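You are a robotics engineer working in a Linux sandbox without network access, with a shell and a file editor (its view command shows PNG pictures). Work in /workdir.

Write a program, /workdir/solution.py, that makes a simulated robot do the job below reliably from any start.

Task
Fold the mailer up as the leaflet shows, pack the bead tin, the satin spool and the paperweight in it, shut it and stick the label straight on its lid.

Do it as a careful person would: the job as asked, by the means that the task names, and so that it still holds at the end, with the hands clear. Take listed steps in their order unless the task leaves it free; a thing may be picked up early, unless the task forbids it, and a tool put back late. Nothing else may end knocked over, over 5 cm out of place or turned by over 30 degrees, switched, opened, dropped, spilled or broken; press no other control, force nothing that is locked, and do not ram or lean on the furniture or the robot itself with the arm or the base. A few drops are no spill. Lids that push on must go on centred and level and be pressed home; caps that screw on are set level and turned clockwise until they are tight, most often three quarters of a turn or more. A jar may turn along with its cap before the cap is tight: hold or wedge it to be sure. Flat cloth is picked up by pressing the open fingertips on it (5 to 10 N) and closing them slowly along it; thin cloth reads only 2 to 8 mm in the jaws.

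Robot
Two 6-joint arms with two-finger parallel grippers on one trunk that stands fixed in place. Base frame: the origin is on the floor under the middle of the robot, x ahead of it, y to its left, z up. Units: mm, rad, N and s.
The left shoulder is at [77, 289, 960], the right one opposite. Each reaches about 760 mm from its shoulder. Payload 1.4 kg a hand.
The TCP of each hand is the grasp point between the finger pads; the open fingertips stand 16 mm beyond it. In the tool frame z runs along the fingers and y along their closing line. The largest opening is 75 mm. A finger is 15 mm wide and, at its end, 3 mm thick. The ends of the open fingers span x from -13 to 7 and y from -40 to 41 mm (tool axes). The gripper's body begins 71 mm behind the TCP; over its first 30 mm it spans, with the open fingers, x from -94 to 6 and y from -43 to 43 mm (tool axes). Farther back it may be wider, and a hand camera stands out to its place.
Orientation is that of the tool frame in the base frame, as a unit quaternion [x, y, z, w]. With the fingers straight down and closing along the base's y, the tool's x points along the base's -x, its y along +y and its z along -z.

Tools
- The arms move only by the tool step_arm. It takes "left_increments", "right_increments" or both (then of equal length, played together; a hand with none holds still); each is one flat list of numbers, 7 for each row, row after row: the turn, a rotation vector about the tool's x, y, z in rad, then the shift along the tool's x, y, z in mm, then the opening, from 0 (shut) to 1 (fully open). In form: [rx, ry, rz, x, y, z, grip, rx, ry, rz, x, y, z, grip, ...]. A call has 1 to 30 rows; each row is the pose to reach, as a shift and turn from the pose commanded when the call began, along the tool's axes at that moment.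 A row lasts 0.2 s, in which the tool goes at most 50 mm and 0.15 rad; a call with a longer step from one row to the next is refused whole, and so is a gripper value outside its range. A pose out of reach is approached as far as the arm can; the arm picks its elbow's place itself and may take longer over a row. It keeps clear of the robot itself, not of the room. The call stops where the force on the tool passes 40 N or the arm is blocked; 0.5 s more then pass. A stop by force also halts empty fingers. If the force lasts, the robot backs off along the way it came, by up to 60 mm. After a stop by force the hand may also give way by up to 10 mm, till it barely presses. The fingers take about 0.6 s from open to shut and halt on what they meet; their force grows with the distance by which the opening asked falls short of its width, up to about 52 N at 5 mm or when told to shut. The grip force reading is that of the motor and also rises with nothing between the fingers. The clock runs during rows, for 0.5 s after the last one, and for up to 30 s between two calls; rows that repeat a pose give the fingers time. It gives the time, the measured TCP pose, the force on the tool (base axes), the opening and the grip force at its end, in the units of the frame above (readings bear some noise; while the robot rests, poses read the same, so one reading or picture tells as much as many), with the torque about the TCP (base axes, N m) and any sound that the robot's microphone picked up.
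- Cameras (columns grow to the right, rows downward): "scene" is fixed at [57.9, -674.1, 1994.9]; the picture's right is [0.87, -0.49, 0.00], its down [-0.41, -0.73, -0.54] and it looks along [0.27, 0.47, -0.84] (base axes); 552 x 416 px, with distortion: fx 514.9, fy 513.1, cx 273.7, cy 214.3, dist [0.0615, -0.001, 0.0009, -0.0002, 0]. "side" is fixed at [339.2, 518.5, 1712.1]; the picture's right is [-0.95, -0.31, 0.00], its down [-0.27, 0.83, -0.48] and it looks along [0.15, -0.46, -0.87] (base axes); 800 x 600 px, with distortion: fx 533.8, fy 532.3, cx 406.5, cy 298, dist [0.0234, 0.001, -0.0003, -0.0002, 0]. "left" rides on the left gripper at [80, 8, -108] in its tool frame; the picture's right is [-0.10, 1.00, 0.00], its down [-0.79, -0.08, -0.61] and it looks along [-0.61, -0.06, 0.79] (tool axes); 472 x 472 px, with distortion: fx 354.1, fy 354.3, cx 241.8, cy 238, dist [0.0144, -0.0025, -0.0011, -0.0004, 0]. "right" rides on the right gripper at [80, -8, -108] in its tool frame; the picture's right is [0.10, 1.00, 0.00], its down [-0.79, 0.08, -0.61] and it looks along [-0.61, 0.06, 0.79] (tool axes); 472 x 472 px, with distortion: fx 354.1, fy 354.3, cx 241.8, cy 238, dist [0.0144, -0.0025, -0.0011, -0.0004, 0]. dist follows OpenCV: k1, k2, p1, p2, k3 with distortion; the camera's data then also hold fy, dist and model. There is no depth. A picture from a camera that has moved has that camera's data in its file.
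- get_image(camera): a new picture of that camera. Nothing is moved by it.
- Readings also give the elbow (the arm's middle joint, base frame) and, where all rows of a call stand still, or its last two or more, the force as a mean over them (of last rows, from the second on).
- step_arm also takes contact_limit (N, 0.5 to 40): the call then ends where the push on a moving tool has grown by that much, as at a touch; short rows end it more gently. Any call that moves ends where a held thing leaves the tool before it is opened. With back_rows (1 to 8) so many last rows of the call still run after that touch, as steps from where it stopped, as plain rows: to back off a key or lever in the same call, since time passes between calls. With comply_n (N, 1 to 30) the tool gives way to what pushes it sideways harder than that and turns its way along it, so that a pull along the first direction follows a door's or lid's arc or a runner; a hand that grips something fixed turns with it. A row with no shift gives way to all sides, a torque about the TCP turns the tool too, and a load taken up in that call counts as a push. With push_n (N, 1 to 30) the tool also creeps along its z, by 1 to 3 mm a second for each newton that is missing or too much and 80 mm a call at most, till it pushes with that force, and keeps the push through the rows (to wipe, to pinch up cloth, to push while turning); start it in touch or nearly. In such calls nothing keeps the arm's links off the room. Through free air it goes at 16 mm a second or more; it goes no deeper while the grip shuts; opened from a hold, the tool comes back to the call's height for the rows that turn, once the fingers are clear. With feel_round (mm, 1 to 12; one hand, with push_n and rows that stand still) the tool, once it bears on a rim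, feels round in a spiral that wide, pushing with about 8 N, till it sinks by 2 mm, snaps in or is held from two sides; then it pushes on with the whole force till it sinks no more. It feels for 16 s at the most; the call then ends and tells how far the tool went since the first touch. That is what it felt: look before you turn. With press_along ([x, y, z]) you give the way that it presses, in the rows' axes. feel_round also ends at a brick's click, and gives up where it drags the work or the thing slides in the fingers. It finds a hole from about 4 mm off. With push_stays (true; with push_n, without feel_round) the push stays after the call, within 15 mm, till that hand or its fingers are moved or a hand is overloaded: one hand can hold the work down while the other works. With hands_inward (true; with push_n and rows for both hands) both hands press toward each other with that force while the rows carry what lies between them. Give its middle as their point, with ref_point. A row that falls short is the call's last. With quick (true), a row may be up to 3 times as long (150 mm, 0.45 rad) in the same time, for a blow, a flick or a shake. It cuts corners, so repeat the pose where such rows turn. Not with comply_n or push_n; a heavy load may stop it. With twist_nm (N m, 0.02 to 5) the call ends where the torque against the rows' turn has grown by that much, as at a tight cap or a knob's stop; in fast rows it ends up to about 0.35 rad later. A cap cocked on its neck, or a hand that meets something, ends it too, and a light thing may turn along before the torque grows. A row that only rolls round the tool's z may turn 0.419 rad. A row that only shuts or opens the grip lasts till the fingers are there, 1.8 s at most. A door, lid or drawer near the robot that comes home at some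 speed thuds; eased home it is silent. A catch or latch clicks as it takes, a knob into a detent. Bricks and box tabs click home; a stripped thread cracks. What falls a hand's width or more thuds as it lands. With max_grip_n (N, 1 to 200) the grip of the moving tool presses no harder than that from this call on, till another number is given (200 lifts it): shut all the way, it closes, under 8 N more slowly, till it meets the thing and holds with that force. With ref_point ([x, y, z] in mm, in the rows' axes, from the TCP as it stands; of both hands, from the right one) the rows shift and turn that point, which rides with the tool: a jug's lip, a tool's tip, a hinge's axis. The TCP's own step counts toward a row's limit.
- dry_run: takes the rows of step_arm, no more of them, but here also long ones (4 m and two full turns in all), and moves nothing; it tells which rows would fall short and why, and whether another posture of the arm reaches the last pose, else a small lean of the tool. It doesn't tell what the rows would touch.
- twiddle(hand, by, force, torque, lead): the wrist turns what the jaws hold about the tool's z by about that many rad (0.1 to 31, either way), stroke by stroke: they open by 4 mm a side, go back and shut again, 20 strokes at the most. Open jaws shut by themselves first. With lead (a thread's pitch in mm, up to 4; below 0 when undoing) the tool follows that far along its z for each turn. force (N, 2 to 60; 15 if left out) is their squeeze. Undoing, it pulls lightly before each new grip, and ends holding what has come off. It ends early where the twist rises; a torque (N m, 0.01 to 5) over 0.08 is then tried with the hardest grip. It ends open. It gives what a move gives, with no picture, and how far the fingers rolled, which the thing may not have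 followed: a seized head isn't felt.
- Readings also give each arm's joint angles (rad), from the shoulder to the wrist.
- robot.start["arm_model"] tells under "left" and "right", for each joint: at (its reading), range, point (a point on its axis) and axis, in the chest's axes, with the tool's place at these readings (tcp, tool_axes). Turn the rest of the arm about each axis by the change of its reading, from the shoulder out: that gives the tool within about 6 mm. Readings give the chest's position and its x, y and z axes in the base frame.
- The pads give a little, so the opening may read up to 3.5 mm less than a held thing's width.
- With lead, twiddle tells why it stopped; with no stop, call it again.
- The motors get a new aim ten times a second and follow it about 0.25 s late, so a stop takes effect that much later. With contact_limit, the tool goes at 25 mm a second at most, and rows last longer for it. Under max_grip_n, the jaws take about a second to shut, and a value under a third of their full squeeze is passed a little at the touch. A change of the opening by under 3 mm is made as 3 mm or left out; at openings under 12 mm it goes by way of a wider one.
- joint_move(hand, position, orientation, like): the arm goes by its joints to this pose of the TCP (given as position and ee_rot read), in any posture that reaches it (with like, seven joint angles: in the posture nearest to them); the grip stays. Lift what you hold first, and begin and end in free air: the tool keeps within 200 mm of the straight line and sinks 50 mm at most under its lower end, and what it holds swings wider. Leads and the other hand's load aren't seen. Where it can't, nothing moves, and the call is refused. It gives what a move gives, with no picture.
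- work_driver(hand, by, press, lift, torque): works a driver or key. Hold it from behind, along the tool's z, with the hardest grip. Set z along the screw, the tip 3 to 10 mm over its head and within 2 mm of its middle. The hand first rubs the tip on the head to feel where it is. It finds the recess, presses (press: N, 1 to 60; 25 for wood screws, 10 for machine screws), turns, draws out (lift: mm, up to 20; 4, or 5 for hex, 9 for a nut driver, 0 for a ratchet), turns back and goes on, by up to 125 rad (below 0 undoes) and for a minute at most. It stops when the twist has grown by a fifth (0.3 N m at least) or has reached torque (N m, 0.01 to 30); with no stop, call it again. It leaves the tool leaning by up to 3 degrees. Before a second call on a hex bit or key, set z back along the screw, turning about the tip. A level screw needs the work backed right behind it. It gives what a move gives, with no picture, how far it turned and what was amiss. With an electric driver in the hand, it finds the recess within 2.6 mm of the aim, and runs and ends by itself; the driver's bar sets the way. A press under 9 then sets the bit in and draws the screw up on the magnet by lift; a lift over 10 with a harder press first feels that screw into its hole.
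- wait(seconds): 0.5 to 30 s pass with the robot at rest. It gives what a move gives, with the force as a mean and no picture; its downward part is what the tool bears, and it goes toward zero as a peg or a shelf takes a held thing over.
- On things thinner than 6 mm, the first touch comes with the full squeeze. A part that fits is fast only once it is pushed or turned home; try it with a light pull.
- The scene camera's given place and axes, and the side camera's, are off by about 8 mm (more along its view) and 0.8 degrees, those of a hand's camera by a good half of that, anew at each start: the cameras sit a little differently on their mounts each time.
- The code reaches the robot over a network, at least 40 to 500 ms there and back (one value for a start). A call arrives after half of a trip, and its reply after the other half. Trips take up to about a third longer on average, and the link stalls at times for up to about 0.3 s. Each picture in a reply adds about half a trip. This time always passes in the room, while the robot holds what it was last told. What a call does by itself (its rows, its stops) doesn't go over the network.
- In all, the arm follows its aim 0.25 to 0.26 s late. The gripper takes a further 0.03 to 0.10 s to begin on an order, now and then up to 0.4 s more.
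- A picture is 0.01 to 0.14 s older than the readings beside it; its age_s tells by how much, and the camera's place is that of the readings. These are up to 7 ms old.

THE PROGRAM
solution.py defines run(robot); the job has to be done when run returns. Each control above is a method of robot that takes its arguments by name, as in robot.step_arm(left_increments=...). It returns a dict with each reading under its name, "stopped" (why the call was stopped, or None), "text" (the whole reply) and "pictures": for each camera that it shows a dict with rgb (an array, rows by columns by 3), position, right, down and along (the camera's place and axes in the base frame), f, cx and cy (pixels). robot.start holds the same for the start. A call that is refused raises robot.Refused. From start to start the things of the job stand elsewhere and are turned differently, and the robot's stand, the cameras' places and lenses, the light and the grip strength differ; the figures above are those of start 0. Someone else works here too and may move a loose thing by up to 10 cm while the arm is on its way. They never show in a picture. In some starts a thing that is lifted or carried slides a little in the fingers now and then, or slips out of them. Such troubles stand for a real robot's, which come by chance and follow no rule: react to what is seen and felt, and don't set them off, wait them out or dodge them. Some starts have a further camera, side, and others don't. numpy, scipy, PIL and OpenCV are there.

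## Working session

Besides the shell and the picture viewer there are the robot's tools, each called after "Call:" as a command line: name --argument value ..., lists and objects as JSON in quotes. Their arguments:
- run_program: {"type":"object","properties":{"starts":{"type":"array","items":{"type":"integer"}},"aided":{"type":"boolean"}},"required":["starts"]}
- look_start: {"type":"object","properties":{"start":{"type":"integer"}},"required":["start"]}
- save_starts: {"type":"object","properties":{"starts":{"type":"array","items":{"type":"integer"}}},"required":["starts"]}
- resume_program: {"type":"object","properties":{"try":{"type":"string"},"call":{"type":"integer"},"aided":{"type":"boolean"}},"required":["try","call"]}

Start 0 reads:
t: 0.0
left_position: [313.1, 113.0, 956.2]
left_ee_rot: [0.002, 1.0, -0.003, -0.001]
left_contact_force: [-1.1, 0.5, 0.3]
left_wrist_torque: [0.01, -0.01, 0.0]
left_opening: 74.9
left_finger_force: 0.1
left_joint angles: [0.559, 0.304, 0.0, 1.567, 1.269, 1.566, 0.555]
left_elbow: [144.0, 247.1, 1212.0]
right_position: [250.1, -478.0, 975.5]
right_ee_rot: [0.0, 1.0, -0.007, 0.001]
right_contact_force: [-1.1, -0.2, -0.3]
right_wrist_torque: [-0.02, -0.04, -0.01]
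right_opening: 74.9
right_finger_force: 0.0
right_joint angles: [-0.646, 0.075, 0.0, 1.765, 1.292, 1.58, -0.646]
right_elbow: [91.9, -324.1, 1222.9]
chest position: [0.0, -0.0, 960.1]
chest axes: [[1.0, 0.0, 0.0], [0.0, 1.0, 0.0], [0.0, 0.0, 1.0]]
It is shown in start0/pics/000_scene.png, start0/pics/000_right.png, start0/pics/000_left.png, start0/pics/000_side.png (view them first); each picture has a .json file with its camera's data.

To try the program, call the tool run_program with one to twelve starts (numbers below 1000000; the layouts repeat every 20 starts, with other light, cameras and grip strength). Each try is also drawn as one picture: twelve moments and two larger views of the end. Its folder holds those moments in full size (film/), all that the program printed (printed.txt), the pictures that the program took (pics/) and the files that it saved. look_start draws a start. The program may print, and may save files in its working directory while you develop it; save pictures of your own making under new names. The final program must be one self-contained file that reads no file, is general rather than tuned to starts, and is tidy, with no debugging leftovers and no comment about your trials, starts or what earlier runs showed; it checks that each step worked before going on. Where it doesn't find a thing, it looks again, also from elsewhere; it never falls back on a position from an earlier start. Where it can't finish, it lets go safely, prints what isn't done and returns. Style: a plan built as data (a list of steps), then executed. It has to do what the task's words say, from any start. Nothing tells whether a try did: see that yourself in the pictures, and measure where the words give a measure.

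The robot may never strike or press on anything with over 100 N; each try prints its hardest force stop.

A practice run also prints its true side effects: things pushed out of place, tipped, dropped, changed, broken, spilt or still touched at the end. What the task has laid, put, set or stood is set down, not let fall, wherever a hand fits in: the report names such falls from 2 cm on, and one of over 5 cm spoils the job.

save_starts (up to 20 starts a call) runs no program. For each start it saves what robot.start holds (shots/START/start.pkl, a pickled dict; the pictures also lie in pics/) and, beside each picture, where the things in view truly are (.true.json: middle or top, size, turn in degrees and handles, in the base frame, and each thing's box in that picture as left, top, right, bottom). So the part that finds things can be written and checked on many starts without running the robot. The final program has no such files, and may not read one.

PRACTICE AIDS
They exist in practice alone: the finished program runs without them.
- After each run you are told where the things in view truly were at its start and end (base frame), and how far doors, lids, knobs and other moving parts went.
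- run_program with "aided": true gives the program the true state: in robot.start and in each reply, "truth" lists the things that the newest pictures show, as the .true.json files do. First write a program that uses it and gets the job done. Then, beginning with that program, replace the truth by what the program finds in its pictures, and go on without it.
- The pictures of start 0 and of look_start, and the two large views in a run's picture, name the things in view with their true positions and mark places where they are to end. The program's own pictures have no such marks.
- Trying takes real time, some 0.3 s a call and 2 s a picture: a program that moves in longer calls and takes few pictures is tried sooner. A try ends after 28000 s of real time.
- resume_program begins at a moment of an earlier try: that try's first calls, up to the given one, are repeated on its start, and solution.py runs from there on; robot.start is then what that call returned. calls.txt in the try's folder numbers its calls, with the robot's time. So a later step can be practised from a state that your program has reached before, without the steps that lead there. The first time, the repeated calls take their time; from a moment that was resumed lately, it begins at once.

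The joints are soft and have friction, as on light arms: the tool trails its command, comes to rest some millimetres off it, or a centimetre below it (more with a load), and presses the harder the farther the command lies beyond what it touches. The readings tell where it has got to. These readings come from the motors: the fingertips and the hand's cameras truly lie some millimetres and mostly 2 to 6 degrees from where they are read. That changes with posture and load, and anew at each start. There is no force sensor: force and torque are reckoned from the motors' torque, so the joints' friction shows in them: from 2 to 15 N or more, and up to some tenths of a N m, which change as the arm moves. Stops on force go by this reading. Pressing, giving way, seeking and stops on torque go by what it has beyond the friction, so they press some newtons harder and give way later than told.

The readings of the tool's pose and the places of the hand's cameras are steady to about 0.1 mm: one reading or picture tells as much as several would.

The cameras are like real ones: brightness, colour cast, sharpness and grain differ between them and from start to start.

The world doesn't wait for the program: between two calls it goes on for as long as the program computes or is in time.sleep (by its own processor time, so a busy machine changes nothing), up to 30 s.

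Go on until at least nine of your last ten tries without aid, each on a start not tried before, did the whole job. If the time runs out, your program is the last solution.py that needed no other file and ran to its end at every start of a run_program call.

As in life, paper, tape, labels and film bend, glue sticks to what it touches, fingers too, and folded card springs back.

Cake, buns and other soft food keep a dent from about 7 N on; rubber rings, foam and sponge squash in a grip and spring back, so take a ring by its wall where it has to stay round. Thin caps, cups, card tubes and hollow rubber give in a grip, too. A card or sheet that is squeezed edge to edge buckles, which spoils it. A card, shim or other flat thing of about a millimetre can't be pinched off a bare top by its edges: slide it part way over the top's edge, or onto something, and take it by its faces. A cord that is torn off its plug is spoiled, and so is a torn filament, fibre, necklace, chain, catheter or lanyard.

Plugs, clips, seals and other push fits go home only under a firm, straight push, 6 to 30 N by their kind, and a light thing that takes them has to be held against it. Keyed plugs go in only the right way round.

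```bash
cd /workdir; ls -laR . | head -50; nproc; free -g; python3 --version
```

```text
.:
total 16
drwxr-xr-x  4 agent agent 4096 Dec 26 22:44 .
drwxr-xr-x 22 root  root  4096 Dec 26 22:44 ..
drwxr-xr-x  2 agent agent 4096 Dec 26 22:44 pics
drwxr-xr-x  3 agent agent 4096 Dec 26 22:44 start0

./pics:
total 8
drwxr-xr-x 2 agent agent 4096 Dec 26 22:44 .
drwxr-xr-x 4 agent agent 4096 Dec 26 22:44 ..

./start0:
total 12
drwxr-xr-x 3 agent agent 4096 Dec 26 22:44 .
drwxr-xr-x 4 agent agent 4096 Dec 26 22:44 ..
drwxr-xr-x 2 agent agent 4096 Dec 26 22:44 pics

./start0/pics:
total 1560
drwxr-xr-x 2 agent agent   4096 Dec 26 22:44 .
drwxr-xr-x 3 agent agent   4096 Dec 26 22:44 ..
-rw-r--r-- 1 agent agent    277 Jan  1  1970 000_left.json
-rw-r--r-- 1 agent agent 298048 Jan  1  1970 000_left.png
-rw-r--r-- 1 agent agent    278 Jan  1  1970 000_right.json
-rw-r--r-- 1 agent agent 240219 Jan  1  1970 000_right.png
-rw-r--r-- 1 agent agent    272 Jan  1  1970 000_scene.json
-rw-r--r-- 1 agent agent 373209 Jan  1  1970 000_scene.png
-rw-r--r-- 1 agent agent    275 Jan  1  1970 000_side.json
-rw-r--r-- 1 agent agent 654970 Jan  1  1970 000_side.png
2
               total        used        free      shared  buff/cache   available
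Mem:               3           0           3           0           0           3
Swap:              0           0           0
Python 3.13.15
```

View /workdir/start0/pics/000_scene.png

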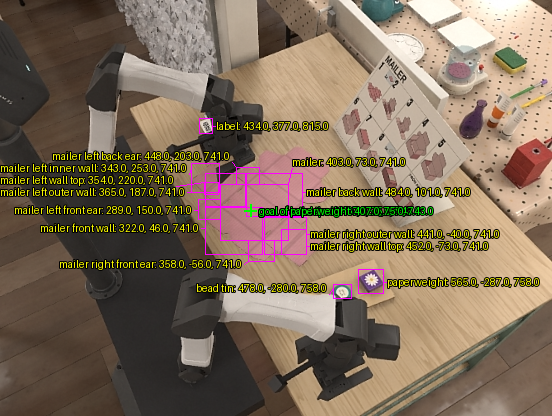

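View /workdir/start0/pics/000_side.png

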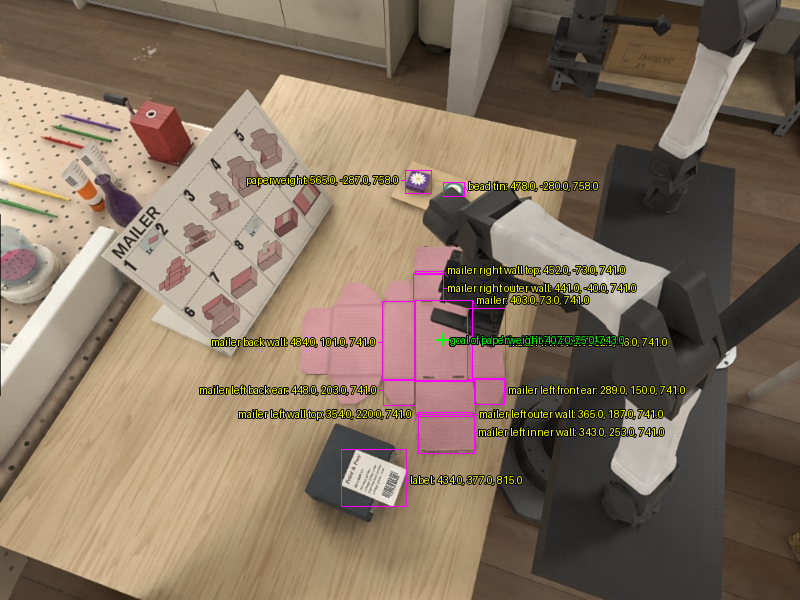

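View /workdir/start0/pics/000_left.png

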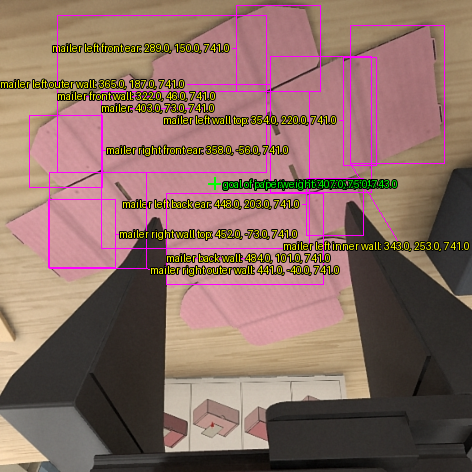

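View /workdir/start0/pics/000_right.png

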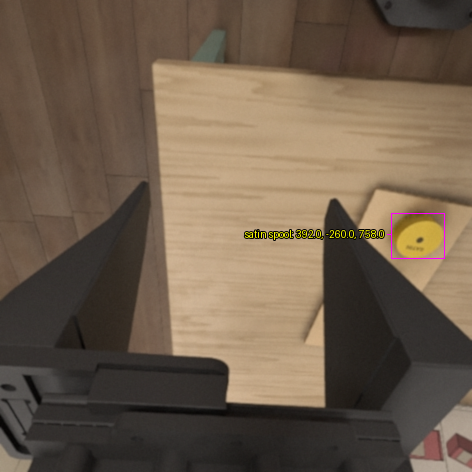

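Call:
save_starts --starts '[0,1,2,3,4,5,6,7,8,9,10,11,12,13,14,15,16,17,18,19]'

```text
shots/0: start.pkl, pics/000_scene.true.json, pics/000_right.true.json, pics/000_left.true.json, pics/000_side.true.json
shots/1: start.pkl, pics/000_scene.true.json, pics/000_right.true.json, pics/000_left.true.json, pics/000_side.true.json
shots/2: start.pkl, pics/000_scene.true.json, pics/000_right.true.json, pics/000_left.true.json, pics/000_side.true.json
shots/3: start.pkl, pics/000_scene.true.json, pics/000_right.true.json, pics/000_left.true.json, pics/000_side.true.json
shots/4: start.pkl, pics/000_scene.true.json, pics/000_right.true.json, pics/000_left.true.json, pics/000_side.true.json
shots/5: start.pkl, pics/000_scene.true.json, pics/000_right.true.json, pics/000_left.true.json, pics/000_side.true.json
shots/6: start.pkl, pics/000_scene.true.json, pics/000_right.true.json, pics/000_left.true.json, pics/000_side.true.json
shots/7: start.pkl, pics/000_scene.true.json, pics/000_right.true.json, pics/000_left.true.json, pics/000_side.true.json
shots/8: start.pkl, pics/000_scene.true.json, pics/000_right.true.json, pics/000_left.true.json, pics/000_side.true.json
shots/9: start.pkl, pics/000_scene.true.json, pics/000_right.true.json, pics/000_left.true.json, pics/000_side.true.json
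shots/10: start.pkl, pics/000_scene.true.json, pics/000_right.true.json, pics/000_left.true.json, pics/000_side.true.json
shots/11: start.pkl, pics/000_scene.true.json, pics/000_right.true.json, pics/000_left.true.json, pics/000_side.true.json
shots/12: start.pkl, pics/000_scene.true.json, pics/000_right.true.json, pics/000_left.true.json, pics/000_side.true.json
shots/13: start.pkl, pics/000_scene.true.json, pics/000_right.true.json, pics/000_left.true.json, pics/000_side.true.json
shots/14: start.pkl, pics/000_scene.true.json, pics/000_right.true.json, pics/000_left.true.json, pics/000_side.true.json
shots/15: start.pkl, pics/000_scene.true.json, pics/000_right.true.json, pics/000_left.true.json, pics/000_side.true.json
shots/16: start.pkl, pics/000_scene.true.json, pics/000_right.true.json, pics/000_left.true.json, pics/000_side.true.json
shots/17: start.pkl, pics/000_scene.true.json, pics/000_right.true.json, pics/000_left.true.json, pics/000_side.true.json
shots/18: start.pkl, pics/000_scene.true.json, pics/000_right.true.json, pics/000_left.true.json, pics/000_side.true.json
shots/19: start.pkl, pics/000_scene.true.json, pics/000_right.true.json, pics/000_left.true.json, pics/000_side.true.json
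```

```bash
cd /workdir; cat start0/pics/*.json; ls -R shots | head -40
```

```text
{"position": [232.9, 122.3, 1063.3], "right": [0.103, 0.9946, -0.0053], "down": [0.7881, -0.0784, 0.6107], "along": [0.6069, -0.0671, -0.7919], "f": 354.1, "cx": 241.8, "cy": 238.0, "fy": 354.3, "dist": [0.0144, -0.0025, -0.0011, -0.0004, 0], "model": "radial", "age_s": 0.038}{"position": [170.0, -484.2, 1083.6], "right": [-0.0955, 0.9954, -0.0135], "down": [0.7869, 0.0838, 0.6113], "along": [0.6096, 0.0478, -0.7913], "f": 354.1, "cx": 241.8, "cy": 238.0, "fy": 354.3, "dist": [0.0144, -0.0025, -0.0011, -0.0004, 0], "model": "radial", "age_s": 0.028}{"position": [57.9, -674.1, 1994.9], "right": [0.8696, -0.4937, 0.0], "down": [-0.4145, -0.73, -0.5434], "along": [0.2683, 0.4725, -0.8395], "f": 514.9, "cx": 273.7, "cy": 214.3, "fy": 513.1, "dist": [0.0615, -0.001, 0.0009, -0.0002, 0], "model": "radial", "age_s": 0.019}{"position": [339.2, 518.5, 1712.1], "right": [-0.9523, -0.3051, 0.0], "down": [-0.2669, 0.8331, -0.4844], "along": [0.1478, -0.4613, -0.8749], "f": 533.8, "cx": 406.5, "cy": 298.0, "fy": 532.3, "dist": [0.0234, 0.001, -0.0003, -0.0002, 0], "model": "radial", "age_s": 0.022}shots:
0
1
10
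11
12
13
14
15
16
17
18
19
2
3
4
5
6
7
8
9

shots/0:
pics
start.pkl

shots/0/pics:
000_left.json
000_left.png
000_left.true.json
000_right.json
000_right.png
000_right.true.json
000_scene.json
000_scene.png
000_scene.true.json
000_side.json
000_side.png
000_side.true.json
```

```bash
cd /workdir; cat shots/0/pics/000_side.true.json; echo; echo; cat shots/0/pics/000_right.true.json; echo; python3 -c "
import pickle
d=pickle.load(open('shots/0/start.pkl','rb'))
for k,v in d.items():
    if k=='pictures':
        for c,p in v.items(): print(c,{kk:(vv if kk!='rgb' else vv.shape) for kk,vv in p.items()})
    else: print(k,':',v)
"; pip list 2>/dev/null
```

```text
{"time_s": 0.0, "things": [{"name": "mailer", "centre": [403.0, 73.0, 741.0], "size": [176.0, 108.0, 3.0], "yaw": -71.0, "tilt": 0, "foot_top_z": [740.0, 743.0], "box": [414, 300, 472, 381]}, {"name": "bead tin", "centre": [478.0, -280.0, 758.0], "size": [48.0, 48.0, 18.0], "yaw": -98.0, "tilt": 0, "foot_top_z": [749.0, 767.0], "box": [443, 182, 464, 196]}, {"name": "mailer inside", "top": [407.0, 75.0, 743.0], "size": [132.0, 81.0], "yaw": -71.0}, {"name": "satin spool", "centre": [392.0, -260.0, 758.0], "size": [50.0, 50.0, 18.0], "yaw": -98.0, "tilt": 0, "foot_top_z": [749.0, 767.0]}, {"name": "paperweight", "centre": [565.0, -287.0, 758.0], "size": [48.0, 48.0, 18.0], "yaw": -92.0, "tilt": 0, "foot_top_z": [749.0, 767.0], "box": [405, 170, 431, 193]}, {"name": "label", "centre": [434.0, 377.0, 815.0], "size": [60.0, 90.0, 0.0], "yaw": -93.0, "tilt": 0, "foot_top_z": [814.0, 816.0], "box": [341, 449, 406, 506]}, {"name": "mailer left front ear", "centre": [289.0, 150.0, 741.0], "handles": [[287.0, 168.0, 741.0]], "moves": "turns", "axis": [0.95, 0.32, 0.0], "pivot": [295.0, 127.0, 741.0], "now": -0.0, "shut_open":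 [90.0, 0.0], "box": [474, 378, 504, 404]}, {"name": "mailer front wall", "centre": [322.0, 46.0, 741.0], "moves": "turns", "axis": [-0.32, 0.95, 0.0], "pivot": [352.0, 56.0, 741.0], "now": 0.0, "shut_open": [90.0, 0.0], "box": [467, 308, 505, 379]}, {"name": "mailer left outer wall", "centre": [365.0, 187.0, 741.0], "moves": "turns", "axis": [0.95, 0.32, 0.0], "pivot": [375.0, 157.0, 741.0], "now": -0.0, "shut_open": [90.0, 0.0], "box": [415, 380, 475, 414]}, {"name": "mailer left wall top", "centre": [354.0, 220.0, 741.0], "moves": "turns", "axis": [0.95, 0.32, 0.0], "pivot": [355.0, 217.0, 741.0], "now": 0.0, "shut_open": [90.0, 0.0], "box": [418, 412, 473, 416]}, {"name": "mailer left inner wall", "centre": [343.0, 253.0, 741.0], "handles": [[336.0, 275.0, 741.0]], "moves": "turns", "axis": [0.95, 0.32, 0.0], "pivot": [353.0, 223.0, 741.0], "now": 0.0, "shut_open": [90.0, 0.0], "box": [418, 416, 474, 453]}, {"name": "mailer left back ear", "centre": [448.0, 203.0, 741.0], "handles": [[439.0, 219.0, 741.0]], "moves": "turns", "axis": [0.95, 0.32, 0.0], "pivot": [458.0, 181.0, 741.0], "now": 0.0, "shut_open": [90.0, 0.0], "box": [383, 379, 415, 405]}, {"name": "mailer back wall", "centre": [484.0, 101.0, 741.0], "moves": "turns", "axis": [0.32, -0.95, 0.0], "pivot": [454.0, 91.0, 741.0], "now": -0.0, "shut_open": [90.0, 0.0], "box": [382, 301, 415, 380]}, {"name": "mailer right front ear", "centre": [358.0, -56.0, 741.0], "handles": [[367.0, -72.0, 741.0]], "moves": "turns", "axis": [-0.95, -0.32, 0.0], "pivot": [348.0, -34.0, 741.0], "now": -0.0, "shut_open": [90.0, 0.0]}, {"name": "mailer right outer wall", "centre": [441.0, -40.0, 741.0], "moves": "turns", "axis": [-0.95, -0.32, 0.0], "pivot": [431.0, -10.0, 741.0], "now": -0.0, "shut_open": [90.0, 0.0], "box": [413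, 273, 443, 300]}, {"name": "mailer right wall top", "centre": [452.0, -73.0, 741.0], "moves": "turns", "axis": [-0.95, -0.32, 0.0], "pivot": [451.0, -70.0, 741.0], "now": 0.0, "shut_open": [90.0, 0.0], "box": [415, 271, 443, 274]}]}

{"time_s": 0.0, "things": [{"name": "mailer", "centre": [403.0, 73.0, 741.0], "size": [176.0, 108.0, 3.0], "yaw": -71.0, "tilt": 0, "foot_top_z": [740.0, 743.0]}, {"name": "bead tin", "centre": [478.0, -280.0, 758.0], "size": [48.0, 48.0, 18.0], "yaw": -98.0, "tilt": 0, "foot_top_z": [749.0, 767.0]}, {"name": "mailer inside", "top": [407.0, 75.0, 743.0], "size": [132.0, 81.0], "yaw": -71.0}, {"name": "satin spool", "centre": [392.0, -260.0, 758.0], "size": [50.0, 50.0, 18.0], "yaw": -98.0, "tilt": 0, "foot_top_z": [749.0, 767.0], "box": [391, 213, 444, 258]}, {"name": "paperweight", "centre": [565.0, -287.0, 758.0], "size": [48.0, 48.0, 18.0], "yaw": -92.0, "tilt": 0, "foot_top_z": [749.0, 767.0]}, {"name": "label", "centre": [434.0, 377.0, 815.0], "size": [60.0, 90.0, 0.0], "yaw": -93.0, "tilt": 0, "foot_top_z": [814.0, 816.0]}, {"name": "mailer left front ear", "centre": [289.0, 150.0, 741.0], "handles": [[287.0, 168.0, 741.0]], "moves": "turns", "axis": [0.95, 0.32, 0.0], "pivot": [295.0, 127.0, 741.0], "now": -0.0, "shut_open": [90.0, 0.0]}, {"name": "mailer front wall", "centre": [322.0, 46.0, 741.0], "moves": "turns", "axis": [-0.32, 0.95, 0.0], "pivot": [352.0, 56.0, 741.0], "now": 0.0, "shut_open": [90.0, 0.0]}, {"name": "mailer left outer wall", "centre": [365.0, 187.0, 741.0], "moves": "turns", "axis": [0.95, 0.32, 0.0], "pivot": [375.0, 157.0, 741.0], "now": -0.0, "shut_open": [90.0, 0.0]}, {"name": "mailer left wall top", "centre": [354.0, 220.0, 741.0], "moves": "turns", "axis": [0.95, 0.32, 0.0], "pivot": [355.0, 217.0, 741.0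], "now": 0.0, "shut_open": [90.0, 0.0]}, {"name": "mailer left inner wall", "centre": [343.0, 253.0, 741.0], "handles": [[336.0, 275.0, 741.0]], "moves": "turns", "axis": [0.95, 0.32, 0.0], "pivot": [353.0, 223.0, 741.0], "now": 0.0, "shut_open": [90.0, 0.0]}, {"name": "mailer left back ear", "centre": [448.0, 203.0, 741.0], "handles": [[439.0, 219.0, 741.0]], "moves": "turns", "axis": [0.95, 0.32, 0.0], "pivot": [458.0, 181.0, 741.0], "now": 0.0, "shut_open": [90.0, 0.0]}, {"name": "mailer back wall", "centre": [484.0, 101.0, 741.0], "moves": "turns", "axis": [0.32, -0.95, 0.0], "pivot": [454.0, 91.0, 741.0], "now": -0.0, "shut_open": [90.0, 0.0]}, {"name": "mailer right front ear", "centre": [358.0, -56.0, 741.0], "handles": [[367.0, -72.0, 741.0]], "moves": "turns", "axis": [-0.95, -0.32, 0.0], "pivot": [348.0, -34.0, 741.0], "now": -0.0, "shut_open": [90.0, 0.0]}, {"name": "mailer right outer wall", "centre": [441.0, -40.0, 741.0], "moves": "turns", "axis": [-0.95, -0.32, 0.0], "pivot": [431.0, -10.0, 741.0], "now": -0.0, "shut_open": [90.0, 0.0]}, {"name": "mailer right wall top", "centre": [452.0, -73.0, 741.0], "moves": "turns", "axis": [-0.95, -0.32, 0.0], "pivot": [451.0, -70.0, 741.0], "now": 0.0, "shut_open": [90.0, 0.0]}]}
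stopped : None
text : t: 0.0
left_position: [313.1, 113.0, 956.2]
left_ee_rot: [0.002, 1.0, -0.003, -0.001]
left_contact_force: [-1.1, 0.5, 0.3]
left_wrist_torque: [0.01, -0.01, 0.0]
left_opening: 74.9
left_finger_force: 0.1
left_joint angles: [0.559, 0.304, 0.0, 1.567, 1.269, 1.566, 0.555]
left_elbow: [144.0, 247.1, 1212.0]
right_position: [250.1, -478.0, 975.5]
right_ee_rot: [0.0, 1.0, -0.007, 0.001]
right_contact_force: [-1.1, -0.2, -0.3]
right_wrist_torque: [-0.02, -0.04, -0.01]
right_opening: 74.9
right_finger_force: 0.0
right_joint angles: [-0.646, 0.075, 0.0, 1.765, 1.292, 1.58, -0.646]
right_elbow: [91.9, -324.1, 1222.9]
chest position: [0.0, -0.0, 960.1]
chest axes: [[1.0, 0.0, 0.0], [0.0, 1.0, 0.0], [0.0, 0.0, 1.0]]
t : 0.0
left_position : [313.1, 113.0, 956.2]
left_ee_rot : [0.002, 1.0, -0.003, -0.001]
left_contact_force : [-1.1, 0.5, 0.3]
left_wrist_torque : [0.01, -0.01, 0.0]
left_opening : 74.9
left_finger_force : 0.1
left_joint angles : [0.559, 0.304, 0.0, 1.567, 1.269, 1.566, 0.555]
left_elbow : [144.0, 247.1, 1212.0]
right_position : [250.1, -478.0, 975.5]
right_ee_rot : [0.0, 1.0, -0.007, 0.001]
right_contact_force : [-1.1, -0.2, -0.3]
right_wrist_torque : [-0.02, -0.04, -0.01]
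right_opening : 74.9
right_finger_force : 0.0
right_joint angles : [-0.646, 0.075, 0.0, 1.765, 1.292, 1.58, -0.646]
right_elbow : [91.9, -324.1, 1222.9]
chest position : [0.0, -0.0, 960.1]
chest axes : [[1.0, 0.0, 0.0], [0.0, 1.0, 0.0], [0.0, 0.0, 1.0]]
scene {'position': array([  57.9, -674.1, 1994.9]), 'right': array([ 0.8696, -0.4937,  0.    ]), 'down': array([-0.4145, -0.73  , -0.5434]), 'along': array([ 0.2683,  0.4725, -0.8395]), 'f': 514.9, 'cx': 273.7, 'cy': 214.3, 'fy': 513.1, 'dist': array([ 0.0615, -0.001 ,  0.0009, -0.0002,  0.    ]), 'model': 'radial', 'age_s': 0.019, 'rgb': (416, 552, 3)}
right {'position': array([ 170. , -484.2, 1083.6]), 'right': array([-0.0955,  0.9954, -0.0135]), 'down': array([0.7869, 0.0838, 0.6113]), 'along': array([ 0.6096,  0.0478, -0.7913]), 'f': 354.1, 'cx': 241.8, 'cy': 238.0, 'fy': 354.3, 'dist': array([ 0.0144, -0.0025, -0.0011, -0.0004,  0.    ]), 'model': 'radial', 'age_s': 0.028, 'rgb': (472, 472, 3)}
left {'position': array([ 232.9,  122.3, 1063.3]), 'right': array([ 0.103 ,  0.9946, -0.0053]), 'down': array([ 0.7881, -0.0784,  0.6107]), 'along': array([ 0.6069, -0.0671, -0.7919]), 'f': 354.1, 'cx': 241.8, 'cy': 238.0, 'fy': 354.3, 'dist': array([ 0.0144, -0.0025, -0.0011, -0.0004,  0.    ]), 'model': 'radial', 'age_s': 0.038, 'rgb': (472, 472, 3)}
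side {'position': array([ 339.2,  518.5, 1712.1]), 'right': array([-0.9523, -0.3051,  0.    ]), 'down': array([-0.2669,  0.8331, -0.4844]), 'along': array([ 0.1478, -0.4613, -0.8749]), 'f': 533.8, 'cx': 406.5, 'cy': 298.0, 'fy': 532.3, 'dist': array([ 0.0234,  0.001 , -0.0003, -0.0002,  0.    ]), 'model': 'radial', 'age_s': 0.022, 'rgb': (600, 800, 3)}
arm_model : {'left': {'at': [0.5592, 0.30404, 0.0, 1.56765, 1.26851, 1.56608, 0.55536], 'range': [[-2.58309, 3.01942], [-1.53589, 2.05949], [0.0, 0.0], [0.03491, 3.05433], [-1.53589, 1.53589], [0.03491, 3.10669], [-2.05949, 2.05949]], 'point': [[60.0, 300.0, -40.9], [76.9, 289.4, 0.0], [76.9, 289.4, 0.0], [143.9, 247.4, 251.9], [357.4, 113.9, 236.6], [390.9, 92.9, 162.6], [357.4, 113.7, 127.3]], 'axis': [[0.0, 0.0, -1.0], [0.5305, 0.8477, 0.0], [0.0, 0.0, 0.0], [0.5305, 0.8477, 0.0], [0.5305, 0.8477, 0.0], [0.8477, -0.5305, 0.0013], [0.0014, 0.0047, 1.0]], 'slides': [False, False, False, False, False, False, False], 'tcp': [313.2, 113.2, -3.7], 'tool_axes': [[-1.0, 0.0039, 0.0014], [0.0039, 1.0, -0.0047], [-0.0014, -0.0047, -1.0]]}, 'right': {'at': [-0.64507, 0.07575, 0.0, 1.76488, 1.29189, 1.5804, -0.6449], 'range': [[-2.58309, 3.01942], [-1.53589, 2.05949], [0.0, 0.0], [0.03491, 3.05433], [-1.53589, 1.53589], [0.03491, 3.10669], [-2.05949, 2.05949]], 'point': [[60.0, -300.0, -40.9], [76.0, -312.0, 0.0], [76.0, -312.0, 0.0], [92.0, -324.0, 263.2], [293.4, -475.6, 255.8], [325.5, -499.8, 182.1], [294.0, -476.5, 146.5]], 'axis': [[0.0, 0.0, 1.0], [0.6013, 0.799, 0.0], [0.0, 0.0, 0.0], [0.6013, 0.799, 0.0], [0.6013, 0.799, 0.0], [-0.799, 0.6012, -0.0092], [0.0016, -0.0131, -0.9999]], 'slides': [False, False, False, False, False, False, False], 'tcp': [250.2, -478.2, 15.4], 'tool_axes': [[-1.0, 0.0002, -0.0016], [0.0002, 0.9999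, -0.0131], [0.0016, -0.0131, -0.9999]]}}
```

View /workdir/shots/0/pics/000_side.png

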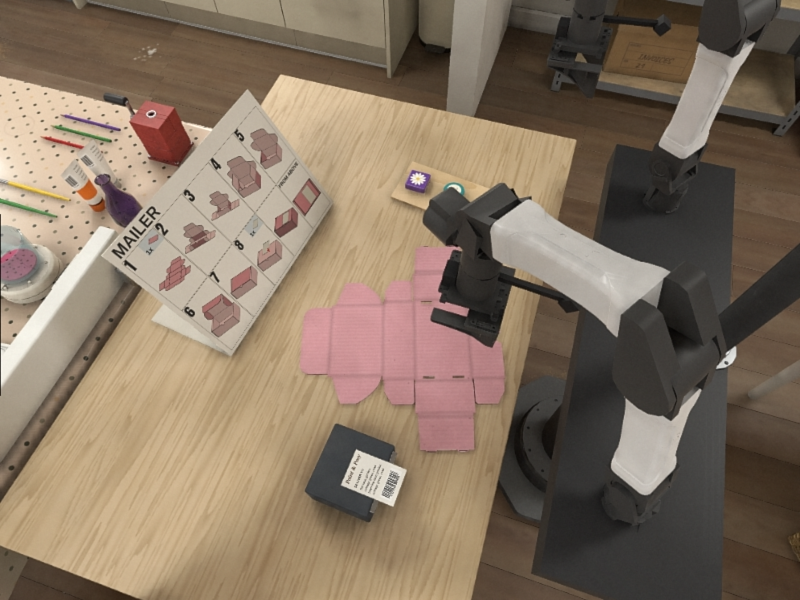

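```bash
cd /workdir; mkdir -p v; cat > ov.py <<'E'
import json,glob,pickle,numpy as np,cv2
ims=[];ims2=[]
for s in range(20):
    d=pickle.load(open(f'shots/{s}/start.pkl','rb'))
    th={}
    for f in glob.glob(f'shots/{s}/pics/*.true.json'):
        for t in json.load(open(f))['things']: th[t['name']]=t
    print(s,list(d['pictures']),d['left_position'],d['right_position'],d['chest position'])
    for n,t in th.items():
        if 'moves' not in t: print('    ',n,t.get('centre',t.get('top')),t['size'],t['yaw'])
    ims.append(d['pictures']['scene']['rgb'])
    if 'side' in d['pictures']: ims2.append(cv2.resize(d['pictures']['side']['rgb'],(552,416),interpolation=cv2.INTER_AREA))
print(list(th))
for k,l in (('a',ims),('b',ims2)):
  for j in range(0,len(l),12):
    ll=l[j:j+12]
    ll=[cv2.resize(i,(552,416)) for i in ll]
    while len(ll)%3: ll.append(ll[0]*0)
    cv2.imwrite(f'v/ov{k}{j}.jpg',np.vstack([np.hstack(ll[i:i+3]) for i in range(0,len(ll),3)])[...,::-1])
E
python3 ov.py; ls v
```

```text
0 ['scene', 'right', 'left', 'side'] [313.1, 113.0, 956.2] [250.1, -478.0, 975.5] [0.0, -0.0, 960.1]
     mailer [403.0, 73.0, 741.0] [176.0, 108.0, 3.0] -71.0
     bead tin [478.0, -280.0, 758.0] [48.0, 48.0, 18.0] -98.0
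     mailer inside [407.0, 75.0, 743.0] [132.0, 81.0] -71.0
     satin spool [392.0, -260.0, 758.0] [50.0, 50.0, 18.0] -98.0
     paperweight [565.0, -287.0, 758.0] [48.0, 48.0, 18.0] -92.0
     label [434.0, 377.0, 815.0] [60.0, 90.0, 0.0] -93.0
1 ['scene', 'right', 'left', 'side'] [309.6, 123.5, 982.5] [317.6, -102.8, 986.5] [0.0, -0.1, 960.0]
     mailer [327.0, 89.0, 741.0] [176.0, 108.0, 3.0] -99.0
     bead tin [379.0, -203.0, 758.0] [48.0, 48.0, 18.0] -76.0
     mailer inside [331.0, 89.0, 743.0] [132.0, 81.0] -99.0
     satin spool [291.0, -215.0, 758.0] [50.0, 50.0, 18.0] -76.0
     paperweight [463.0, -178.0, 758.0] [48.0, 48.0, 18.0] -70.0
     label [277.0, 418.0, 815.0] [60.0, 90.0, 0.0] -96.0
     order picking board [378.0, -198.0, 744.0] [120.0, 260.0, 9.0] -76.0
2 ['scene', 'right', 'left', 'side'] [340.7, 201.2, 955.6] [286.2, -429.2, 954.5] [0.1, -0.1, 959.9]
     mailer [299.0, 158.0, 741.0] [176.0, 108.0, 3.0] -79.0
     bead tin [390.0, -183.0, 758.0] [48.0, 48.0, 18.0] 67.0
     mailer inside [303.0, 159.0, 743.0] [132.0, 81.0] -79.0
     satin spool [468.0, -225.0, 758.0] [50.0, 50.0, 18.0] 67.0
     paperweight [307.0, -154.0, 758.0] [48.0, 48.0, 18.0] 73.0
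     label [341.0, 496.0, 815.0] [60.0, 90.0, 0.0] -86.0
3 ['scene', 'right', 'left', 'side'] [288.0, 168.5, 990.2] [271.5, -452.3, 979.8] [-0.1, -0.2, 959.9]
     mailer [370.0, 125.0, 741.0] [176.0, 108.0, 3.0] -89.0
     bead tin [383.0, -231.0, 758.0] [48.0, 48.0, 18.0] -75.0
     mailer inside [374.0, 125.0, 743.0] [132.0, 81.0] -89.0
     satin spool [295.0, -245.0, 758.0] [50.0, 50.0, 18.0] -75.0
     paperweight [466.0, -203.0, 758.0] [48.0, 48.0, 18.0] -69.0
     label [397.0, 457.0, 815.0] [60.0, 90.0, 0.0] -113.0
4 ['scene', 'right', 'left', 'side'] [356.2, 248.8, 954.8] [324.4, -81.6, 955.4] [-0.1, -0.1, 959.9]
     mailer [371.0, 108.0, 742.0] [176.0, 108.0, 3.0] -102.0
     bead tin [391.0, -178.0, 758.0] [48.0, 48.0, 18.0] -76.0
     mailer inside [375.0, 108.0, 743.0] [132.0, 81.0] -102.0
     satin spool [303.0, -190.0, 758.0] [50.0, 50.0, 18.0] -76.0
     paperweight [475.0, -152.0, 758.0] [48.0, 48.0, 18.0] -70.0
     label [368.0, 478.0, 815.0] [60.0, 90.0, 0.0] -97.0
     order picking board [389.0, -173.0, 745.0] [120.0, 260.0, 9.0] -76.0
5 ['scene', 'right', 'left', 'side'] [319.8, 93.1, 956.5] [247.8, -482.4, 1017.3] [0.2, 0.0, 960.0]
     mailer [456.0, 39.0, 741.0] [176.0, 108.0, 3.0] -70.0
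     bead tin [451.0, -263.0, 758.0] [48.0, 48.0, 18.0] -81.0
     mailer inside [460.0, 40.0, 743.0] [132.0, 81.0] -70.0
     satin spool [362.0, -267.0, 758.0] [50.0, 50.0, 18.0] -81.0
     paperweight [537.0, -245.0, 758.0] [48.0, 48.0, 18.0] -75.0
     label [385.0, 387.0, 815.0] [60.0, 90.0, 0.0] -107.0
6 ['scene', 'right', 'left', 'side'] [318.6, 101.0, 955.5] [346.1, -188.5, 955.5] [-0.1, 0.2, 960.0]
     mailer [431.0, 43.0, 741.0] [176.0, 108.0, 3.0] -72.0
     bead tin [420.0, -307.0, 758.0] [48.0, 48.0, 18.0] -87.0
     mailer inside [435.0, 44.0, 743.0] [132.0, 81.0] -72.0
     satin spool [332.0, -303.0, 758.0] [50.0, 50.0, 18.0] -87.0
     paperweight [508.0, -298.0, 758.0] [48.0, 48.0, 18.0] -81.0
     label [429.0, 353.0, 815.0] [60.0, 90.0, 0.0] -101.0
     order picking board [420.0, -302.0, 744.0] [120.0, 260.0, 9.0] -87.0
7 ['scene', 'right', 'left', 'side'] [279.8, 180.2, 995.1] [322.2, -87.3, 955.2] [0.1, 0.2, 959.9]
     mailer [324.0, 187.0, 741.0] [176.0, 108.0, 3.0] -78.0
     bead tin [297.0, -205.0, 758.0] [48.0, 48.0, 18.0] -94.0
     mailer inside [328.0, 188.0, 743.0] [132.0, 81.0] -78.0
     satin spool [209.0, -190.0, 758.0] [50.0, 50.0, 18.0] -94.0
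     paperweight [385.0, -205.0, 758.0] [48.0, 48.0, 18.0] -88.0
     label [332.0, 489.0, 815.0] [60.0, 90.0, 0.0] -88.0
     order picking board [297.0, -200.0, 744.0] [120.0, 260.0, 9.0] -94.0
8 ['scene', 'right', 'left', 'side'] [287.8, 174.3, 1022.9] [269.7, -40.7, 955.1] [0.0, 0.1, 960.0]
     mailer [362.0, 151.0, 741.0] [176.0, 108.0, 3.0] -53.0
     bead tin [358.0, -192.0, 758.0] [48.0, 48.0, 18.0] -102.0
     mailer inside [365.0, 154.0, 743.0] [132.0, 81.0] -53.0
     satin spool [274.0, -165.0, 758.0] [50.0, 50.0, 18.0] -102.0
     paperweight [445.0, -206.0, 758.0] [48.0, 48.0, 18.0] -96.0
     label [279.0, 497.0, 815.0] [60.0, 90.0, 0.0] -116.0
     order picking board [359.0, -187.0, 744.0] [120.0, 260.0, 9.0] -102.0
9 ['scene', 'right', 'left', 'side'] [284.1, 274.6, 955.7] [295.6, -402.6, 952.8] [-0.0, -0.0, 960.0]
     mailer [413.0, 211.0, 741.0] [176.0, 108.0, 3.0] -97.0
     bead tin [463.0, -108.0, 758.0] [48.0, 48.0, 18.0] -90.0
     mailer inside [417.0, 210.0, 743.0] [132.0, 81.0] -97.0
     satin spool [375.0, -98.0, 758.0] [50.0, 50.0, 18.0] -90.0
     paperweight [551.0, -104.0, 758.0] [48.0, 48.0, 18.0] -84.0
     label [430.0, 530.0, 815.0] [60.0, 90.0, 0.0] -120.0
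10 ['scene', 'right', 'left', 'side'] [305.5, 130.7, 955.8] [352.8, -176.1, 955.4] [0.2, -0.0, 959.9]
     mailer [388.0, 91.0, 741.0] [176.0, 108.0, 3.0] -54.0
     bead tin [371.0, -299.0, 758.0] [48.0, 48.0, 18.0] -82.0
     mailer inside [391.0, 93.0, 743.0] [132.0, 81.0] -54.0
     satin spool [283.0, -302.0, 758.0] [50.0, 50.0, 18.0] -82.0
     paperweight [458.0, -281.0, 758.0] [48.0, 48.0, 18.0] -76.0
     label [335.0, 354.0, 815.0] [60.0, 90.0, 0.0] -77.0
     order picking board [371.0, -294.0, 744.0] [120.0, 260.0, 9.0] -82.0
11 ['scene', 'right', 'left', 'side'] [257.4, 84.2, 988.4] [350.0, -181.0, 955.2] [-0.1, 0.0, 959.9]
     mailer [301.0, 65.0, 741.0] [176.0, 108.0, 3.0] -95.0
     bead tin [361.0, -258.0, 758.0] [48.0, 48.0, 18.0] -88.0
     mailer inside [305.0, 64.0, 743.0] [132.0, 81.0] -95.0
     satin spool [273.0, -252.0, 758.0] [50.0, 50.0, 18.0] -88.0
     paperweight [449.0, -249.0, 758.0] [48.0, 48.0, 18.0] -82.0
     label [335.0, 397.0, 815.0] [60.0, 90.0, 0.0] -97.0
     order picking board [361.0, -253.0, 744.0] [120.0, 260.0, 9.0] -88.0
12 ['scene', 'right', 'left', 'side'] [332.1, 517.3, 955.6] [259.8, -470.9, 986.2] [0.0, 0.2, 959.8]
     mailer [449.0, 78.0, 741.0] [176.0, 108.0, 3.0] -121.0
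     bead tin [457.0, -239.0, 758.0] [48.0, 48.0, 18.0] 65.0
     mailer inside [452.0, 76.0, 743.0] [132.0, 81.0] -121.0
     satin spool [533.0, -285.0, 758.0] [50.0, 50.0, 18.0] 65.0
     paperweight [375.0, -207.0, 758.0] [48.0, 48.0, 18.0] 71.0
     label [375.0, 423.0, 815.0] [60.0, 90.0, 0.0] -80.0
     label feeder [412.0, 430.0, 777.0] [120.0, 118.0, 75.0] -80.0
     order picking board [455.0, -244.0, 744.0] [120.0, 260.0, 9.0] 65.0
13 ['scene', 'right', 'left', 'side'] [334.2, 213.1, 993.0] [276.8, -440.4, 998.5] [0.0, 0.1, 960.3]
     mailer [462.0, 134.0, 741.0] [176.0, 108.0, 3.0] -88.0
     bead tin [476.0, -182.0, 758.0] [48.0, 48.0, 18.0] -72.0
     mailer inside [466.0, 134.0, 743.0] [132.0, 81.0] -88.0
     satin spool [390.0, -201.0, 758.0] [50.0, 50.0, 18.0] -72.0
     paperweight [558.0, -150.0, 758.0] [48.0, 48.0, 18.0] -66.0
     label [464.0, 478.0, 815.0] [60.0, 90.0, 0.0] -119.0
     label feeder [497.0, 460.0, 777.0] [120.0, 118.0, 75.0] -119.0
14 ['scene', 'right', 'left', 'side'] [344.4, 189.9, 955.8] [300.3, -145.1, 1022.5] [0.0, -0.0, 960.1]
     mailer [356.0, 108.0, 741.0] [176.0, 108.0, 3.0] -88.0
     bead tin [399.0, -214.0, 758.0] [48.0, 48.0, 18.0] -74.0
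     mailer inside [360.0, 108.0, 743.0] [132.0, 81.0] -88.0
     satin spool [312.0, -230.0, 758.0] [50.0, 50.0, 18.0] -74.0
     paperweight [482.0, -185.0, 758.0] [48.0, 48.0, 18.0] -68.0
     label [371.0, 424.0, 815.0] [60.0, 90.0, 0.0] -107.0
15 ['scene', 'right', 'left', 'side'] [272.4, 29.8, 989.4] [257.0, -588.2, 956.3] [-0.1, -0.0, 960.0]
     mailer [443.0, -50.0, 741.0] [176.0, 108.0, 3.0] -108.0
     bead tin [427.0, -348.0, 758.0] [48.0, 48.0, 18.0] -90.0
     mailer inside [446.0, -51.0, 743.0] [132.0, 81.0] -108.0
     satin spool [339.0, -340.0, 758.0] [50.0, 50.0, 18.0] -90.0
     paperweight [515.0, -343.0, 758.0] [48.0, 48.0, 18.0] -84.0
     label [435.0, 321.0, 815.0] [60.0, 90.0, 0.0] -85.0
     order picking board [427.0, -343.0, 744.0] [120.0, 260.0, 9.0] -90.0
16 ['scene', 'right', 'left', 'side'] [267.9, 52.5, 957.0] [327.9, -219.7, 994.9] [-0.1, -0.2, 960.1]
     mailer [310.0, 34.0, 741.0] [176.0, 108.0, 3.0] -64.0
     bead tin [328.0, -307.0, 758.0] [48.0, 48.0, 18.0] -86.0
     mailer inside [313.0, 36.0, 743.0] [132.0, 81.0] -64.0
     satin spool [240.0, -304.0, 758.0] [50.0, 50.0, 18.0] -86.0
     paperweight [416.0, -296.0, 758.0] [48.0, 48.0, 18.0] -80.0
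     label [353.0, 316.0, 815.0] [60.0, 90.0, 0.0] -67.0
     order picking board [328.0, -302.0, 744.0] [120.0, 260.0, 9.0] -86.0
17 ['scene', 'right', 'left', 'side'] [308.2, 129.6, 956.1] [306.9, -133.0, 1013.0] [-0.0, -0.0, 960.1]
     mailer [321.0, 126.0, 741.0] [176.0, 108.0, 3.0] -75.0
     bead tin [302.0, -227.0, 758.0] [48.0, 48.0, 18.0] -106.0
     mailer inside [325.0, 127.0, 743.0] [132.0, 81.0] -75.0
     satin spool [220.0, -194.0, 758.0] [50.0, 50.0, 18.0] -106.0
     paperweight [388.0, -246.0, 758.0] [48.0, 48.0, 18.0] -100.0
     label [349.0, 403.0, 815.0] [60.0, 90.0, 0.0] -56.0
18 ['scene', 'right', 'left', 'side'] [276.9, 442.2, 1015.0] [339.2, -202.1, 955.8] [-0.1, -0.3, 959.9]
     mailer [426.0, 60.0, 741.0] [176.0, 108.0, 3.0] -111.0
     bead tin [430.0, -294.0, 758.0] [48.0, 48.0, 18.0] -87.0
     mailer inside [430.0, 58.0, 743.0] [132.0, 81.0] -111.0
     satin spool [341.0, -289.0, 758.0] [50.0, 50.0, 18.0] -87.0
     paperweight [517.0, -285.0, 758.0] [48.0, 48.0, 18.0] -81.0
     label [396.0, 394.0, 815.0] [60.0, 90.0, 0.0] -114.0
     order picking board [429.0, -289.0, 744.0] [120.0, 260.0, 9.0] -87.0
     label feeder [431.0, 379.0, 777.0] [120.0, 118.0, 75.0] -114.0
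19 ['scene', 'right', 'left', 'side'] [282.3, 275.0, 956.4] [273.1, -12.7, 954.8] [0.0, 0.1, 959.9]
     mailer [303.0, 193.0, 741.0] [176.0, 108.0, 3.0] -57.0
     bead tin [375.0, -124.0, 758.0] [48.0, 48.0, 18.0] -83.0
     mailer inside [307.0, 195.0, 743.0] [132.0, 81.0] -57.0
     satin spool [287.0, -126.0, 758.0] [50.0, 50.0, 18.0] -83.0
     paperweight [462.0, -109.0, 758.0] [48.0, 48.0, 18.0] -77.0
     label [299.0, 531.0, 815.0] [60.0, 90.0, 0.0] -95.0
     order picking board [375.0, -119.0, 744.0] [120.0, 260.0, 9.0] -83.0
['mailer', 'bead tin', 'mailer inside', 'satin spool', 'paperweight', 'label', 'mailer left outer wall', 'mailer right front ear', 'mailer left back ear', 'mailer left wall top', 'mailer back wall', 'mailer left inner wall', 'mailer left front ear', 'order picking board', 'mailer right wall top', 'mailer right inner wall']
ova0.jpg
ova12.jpg
ovb0.jpg
ovb12.jpg
```

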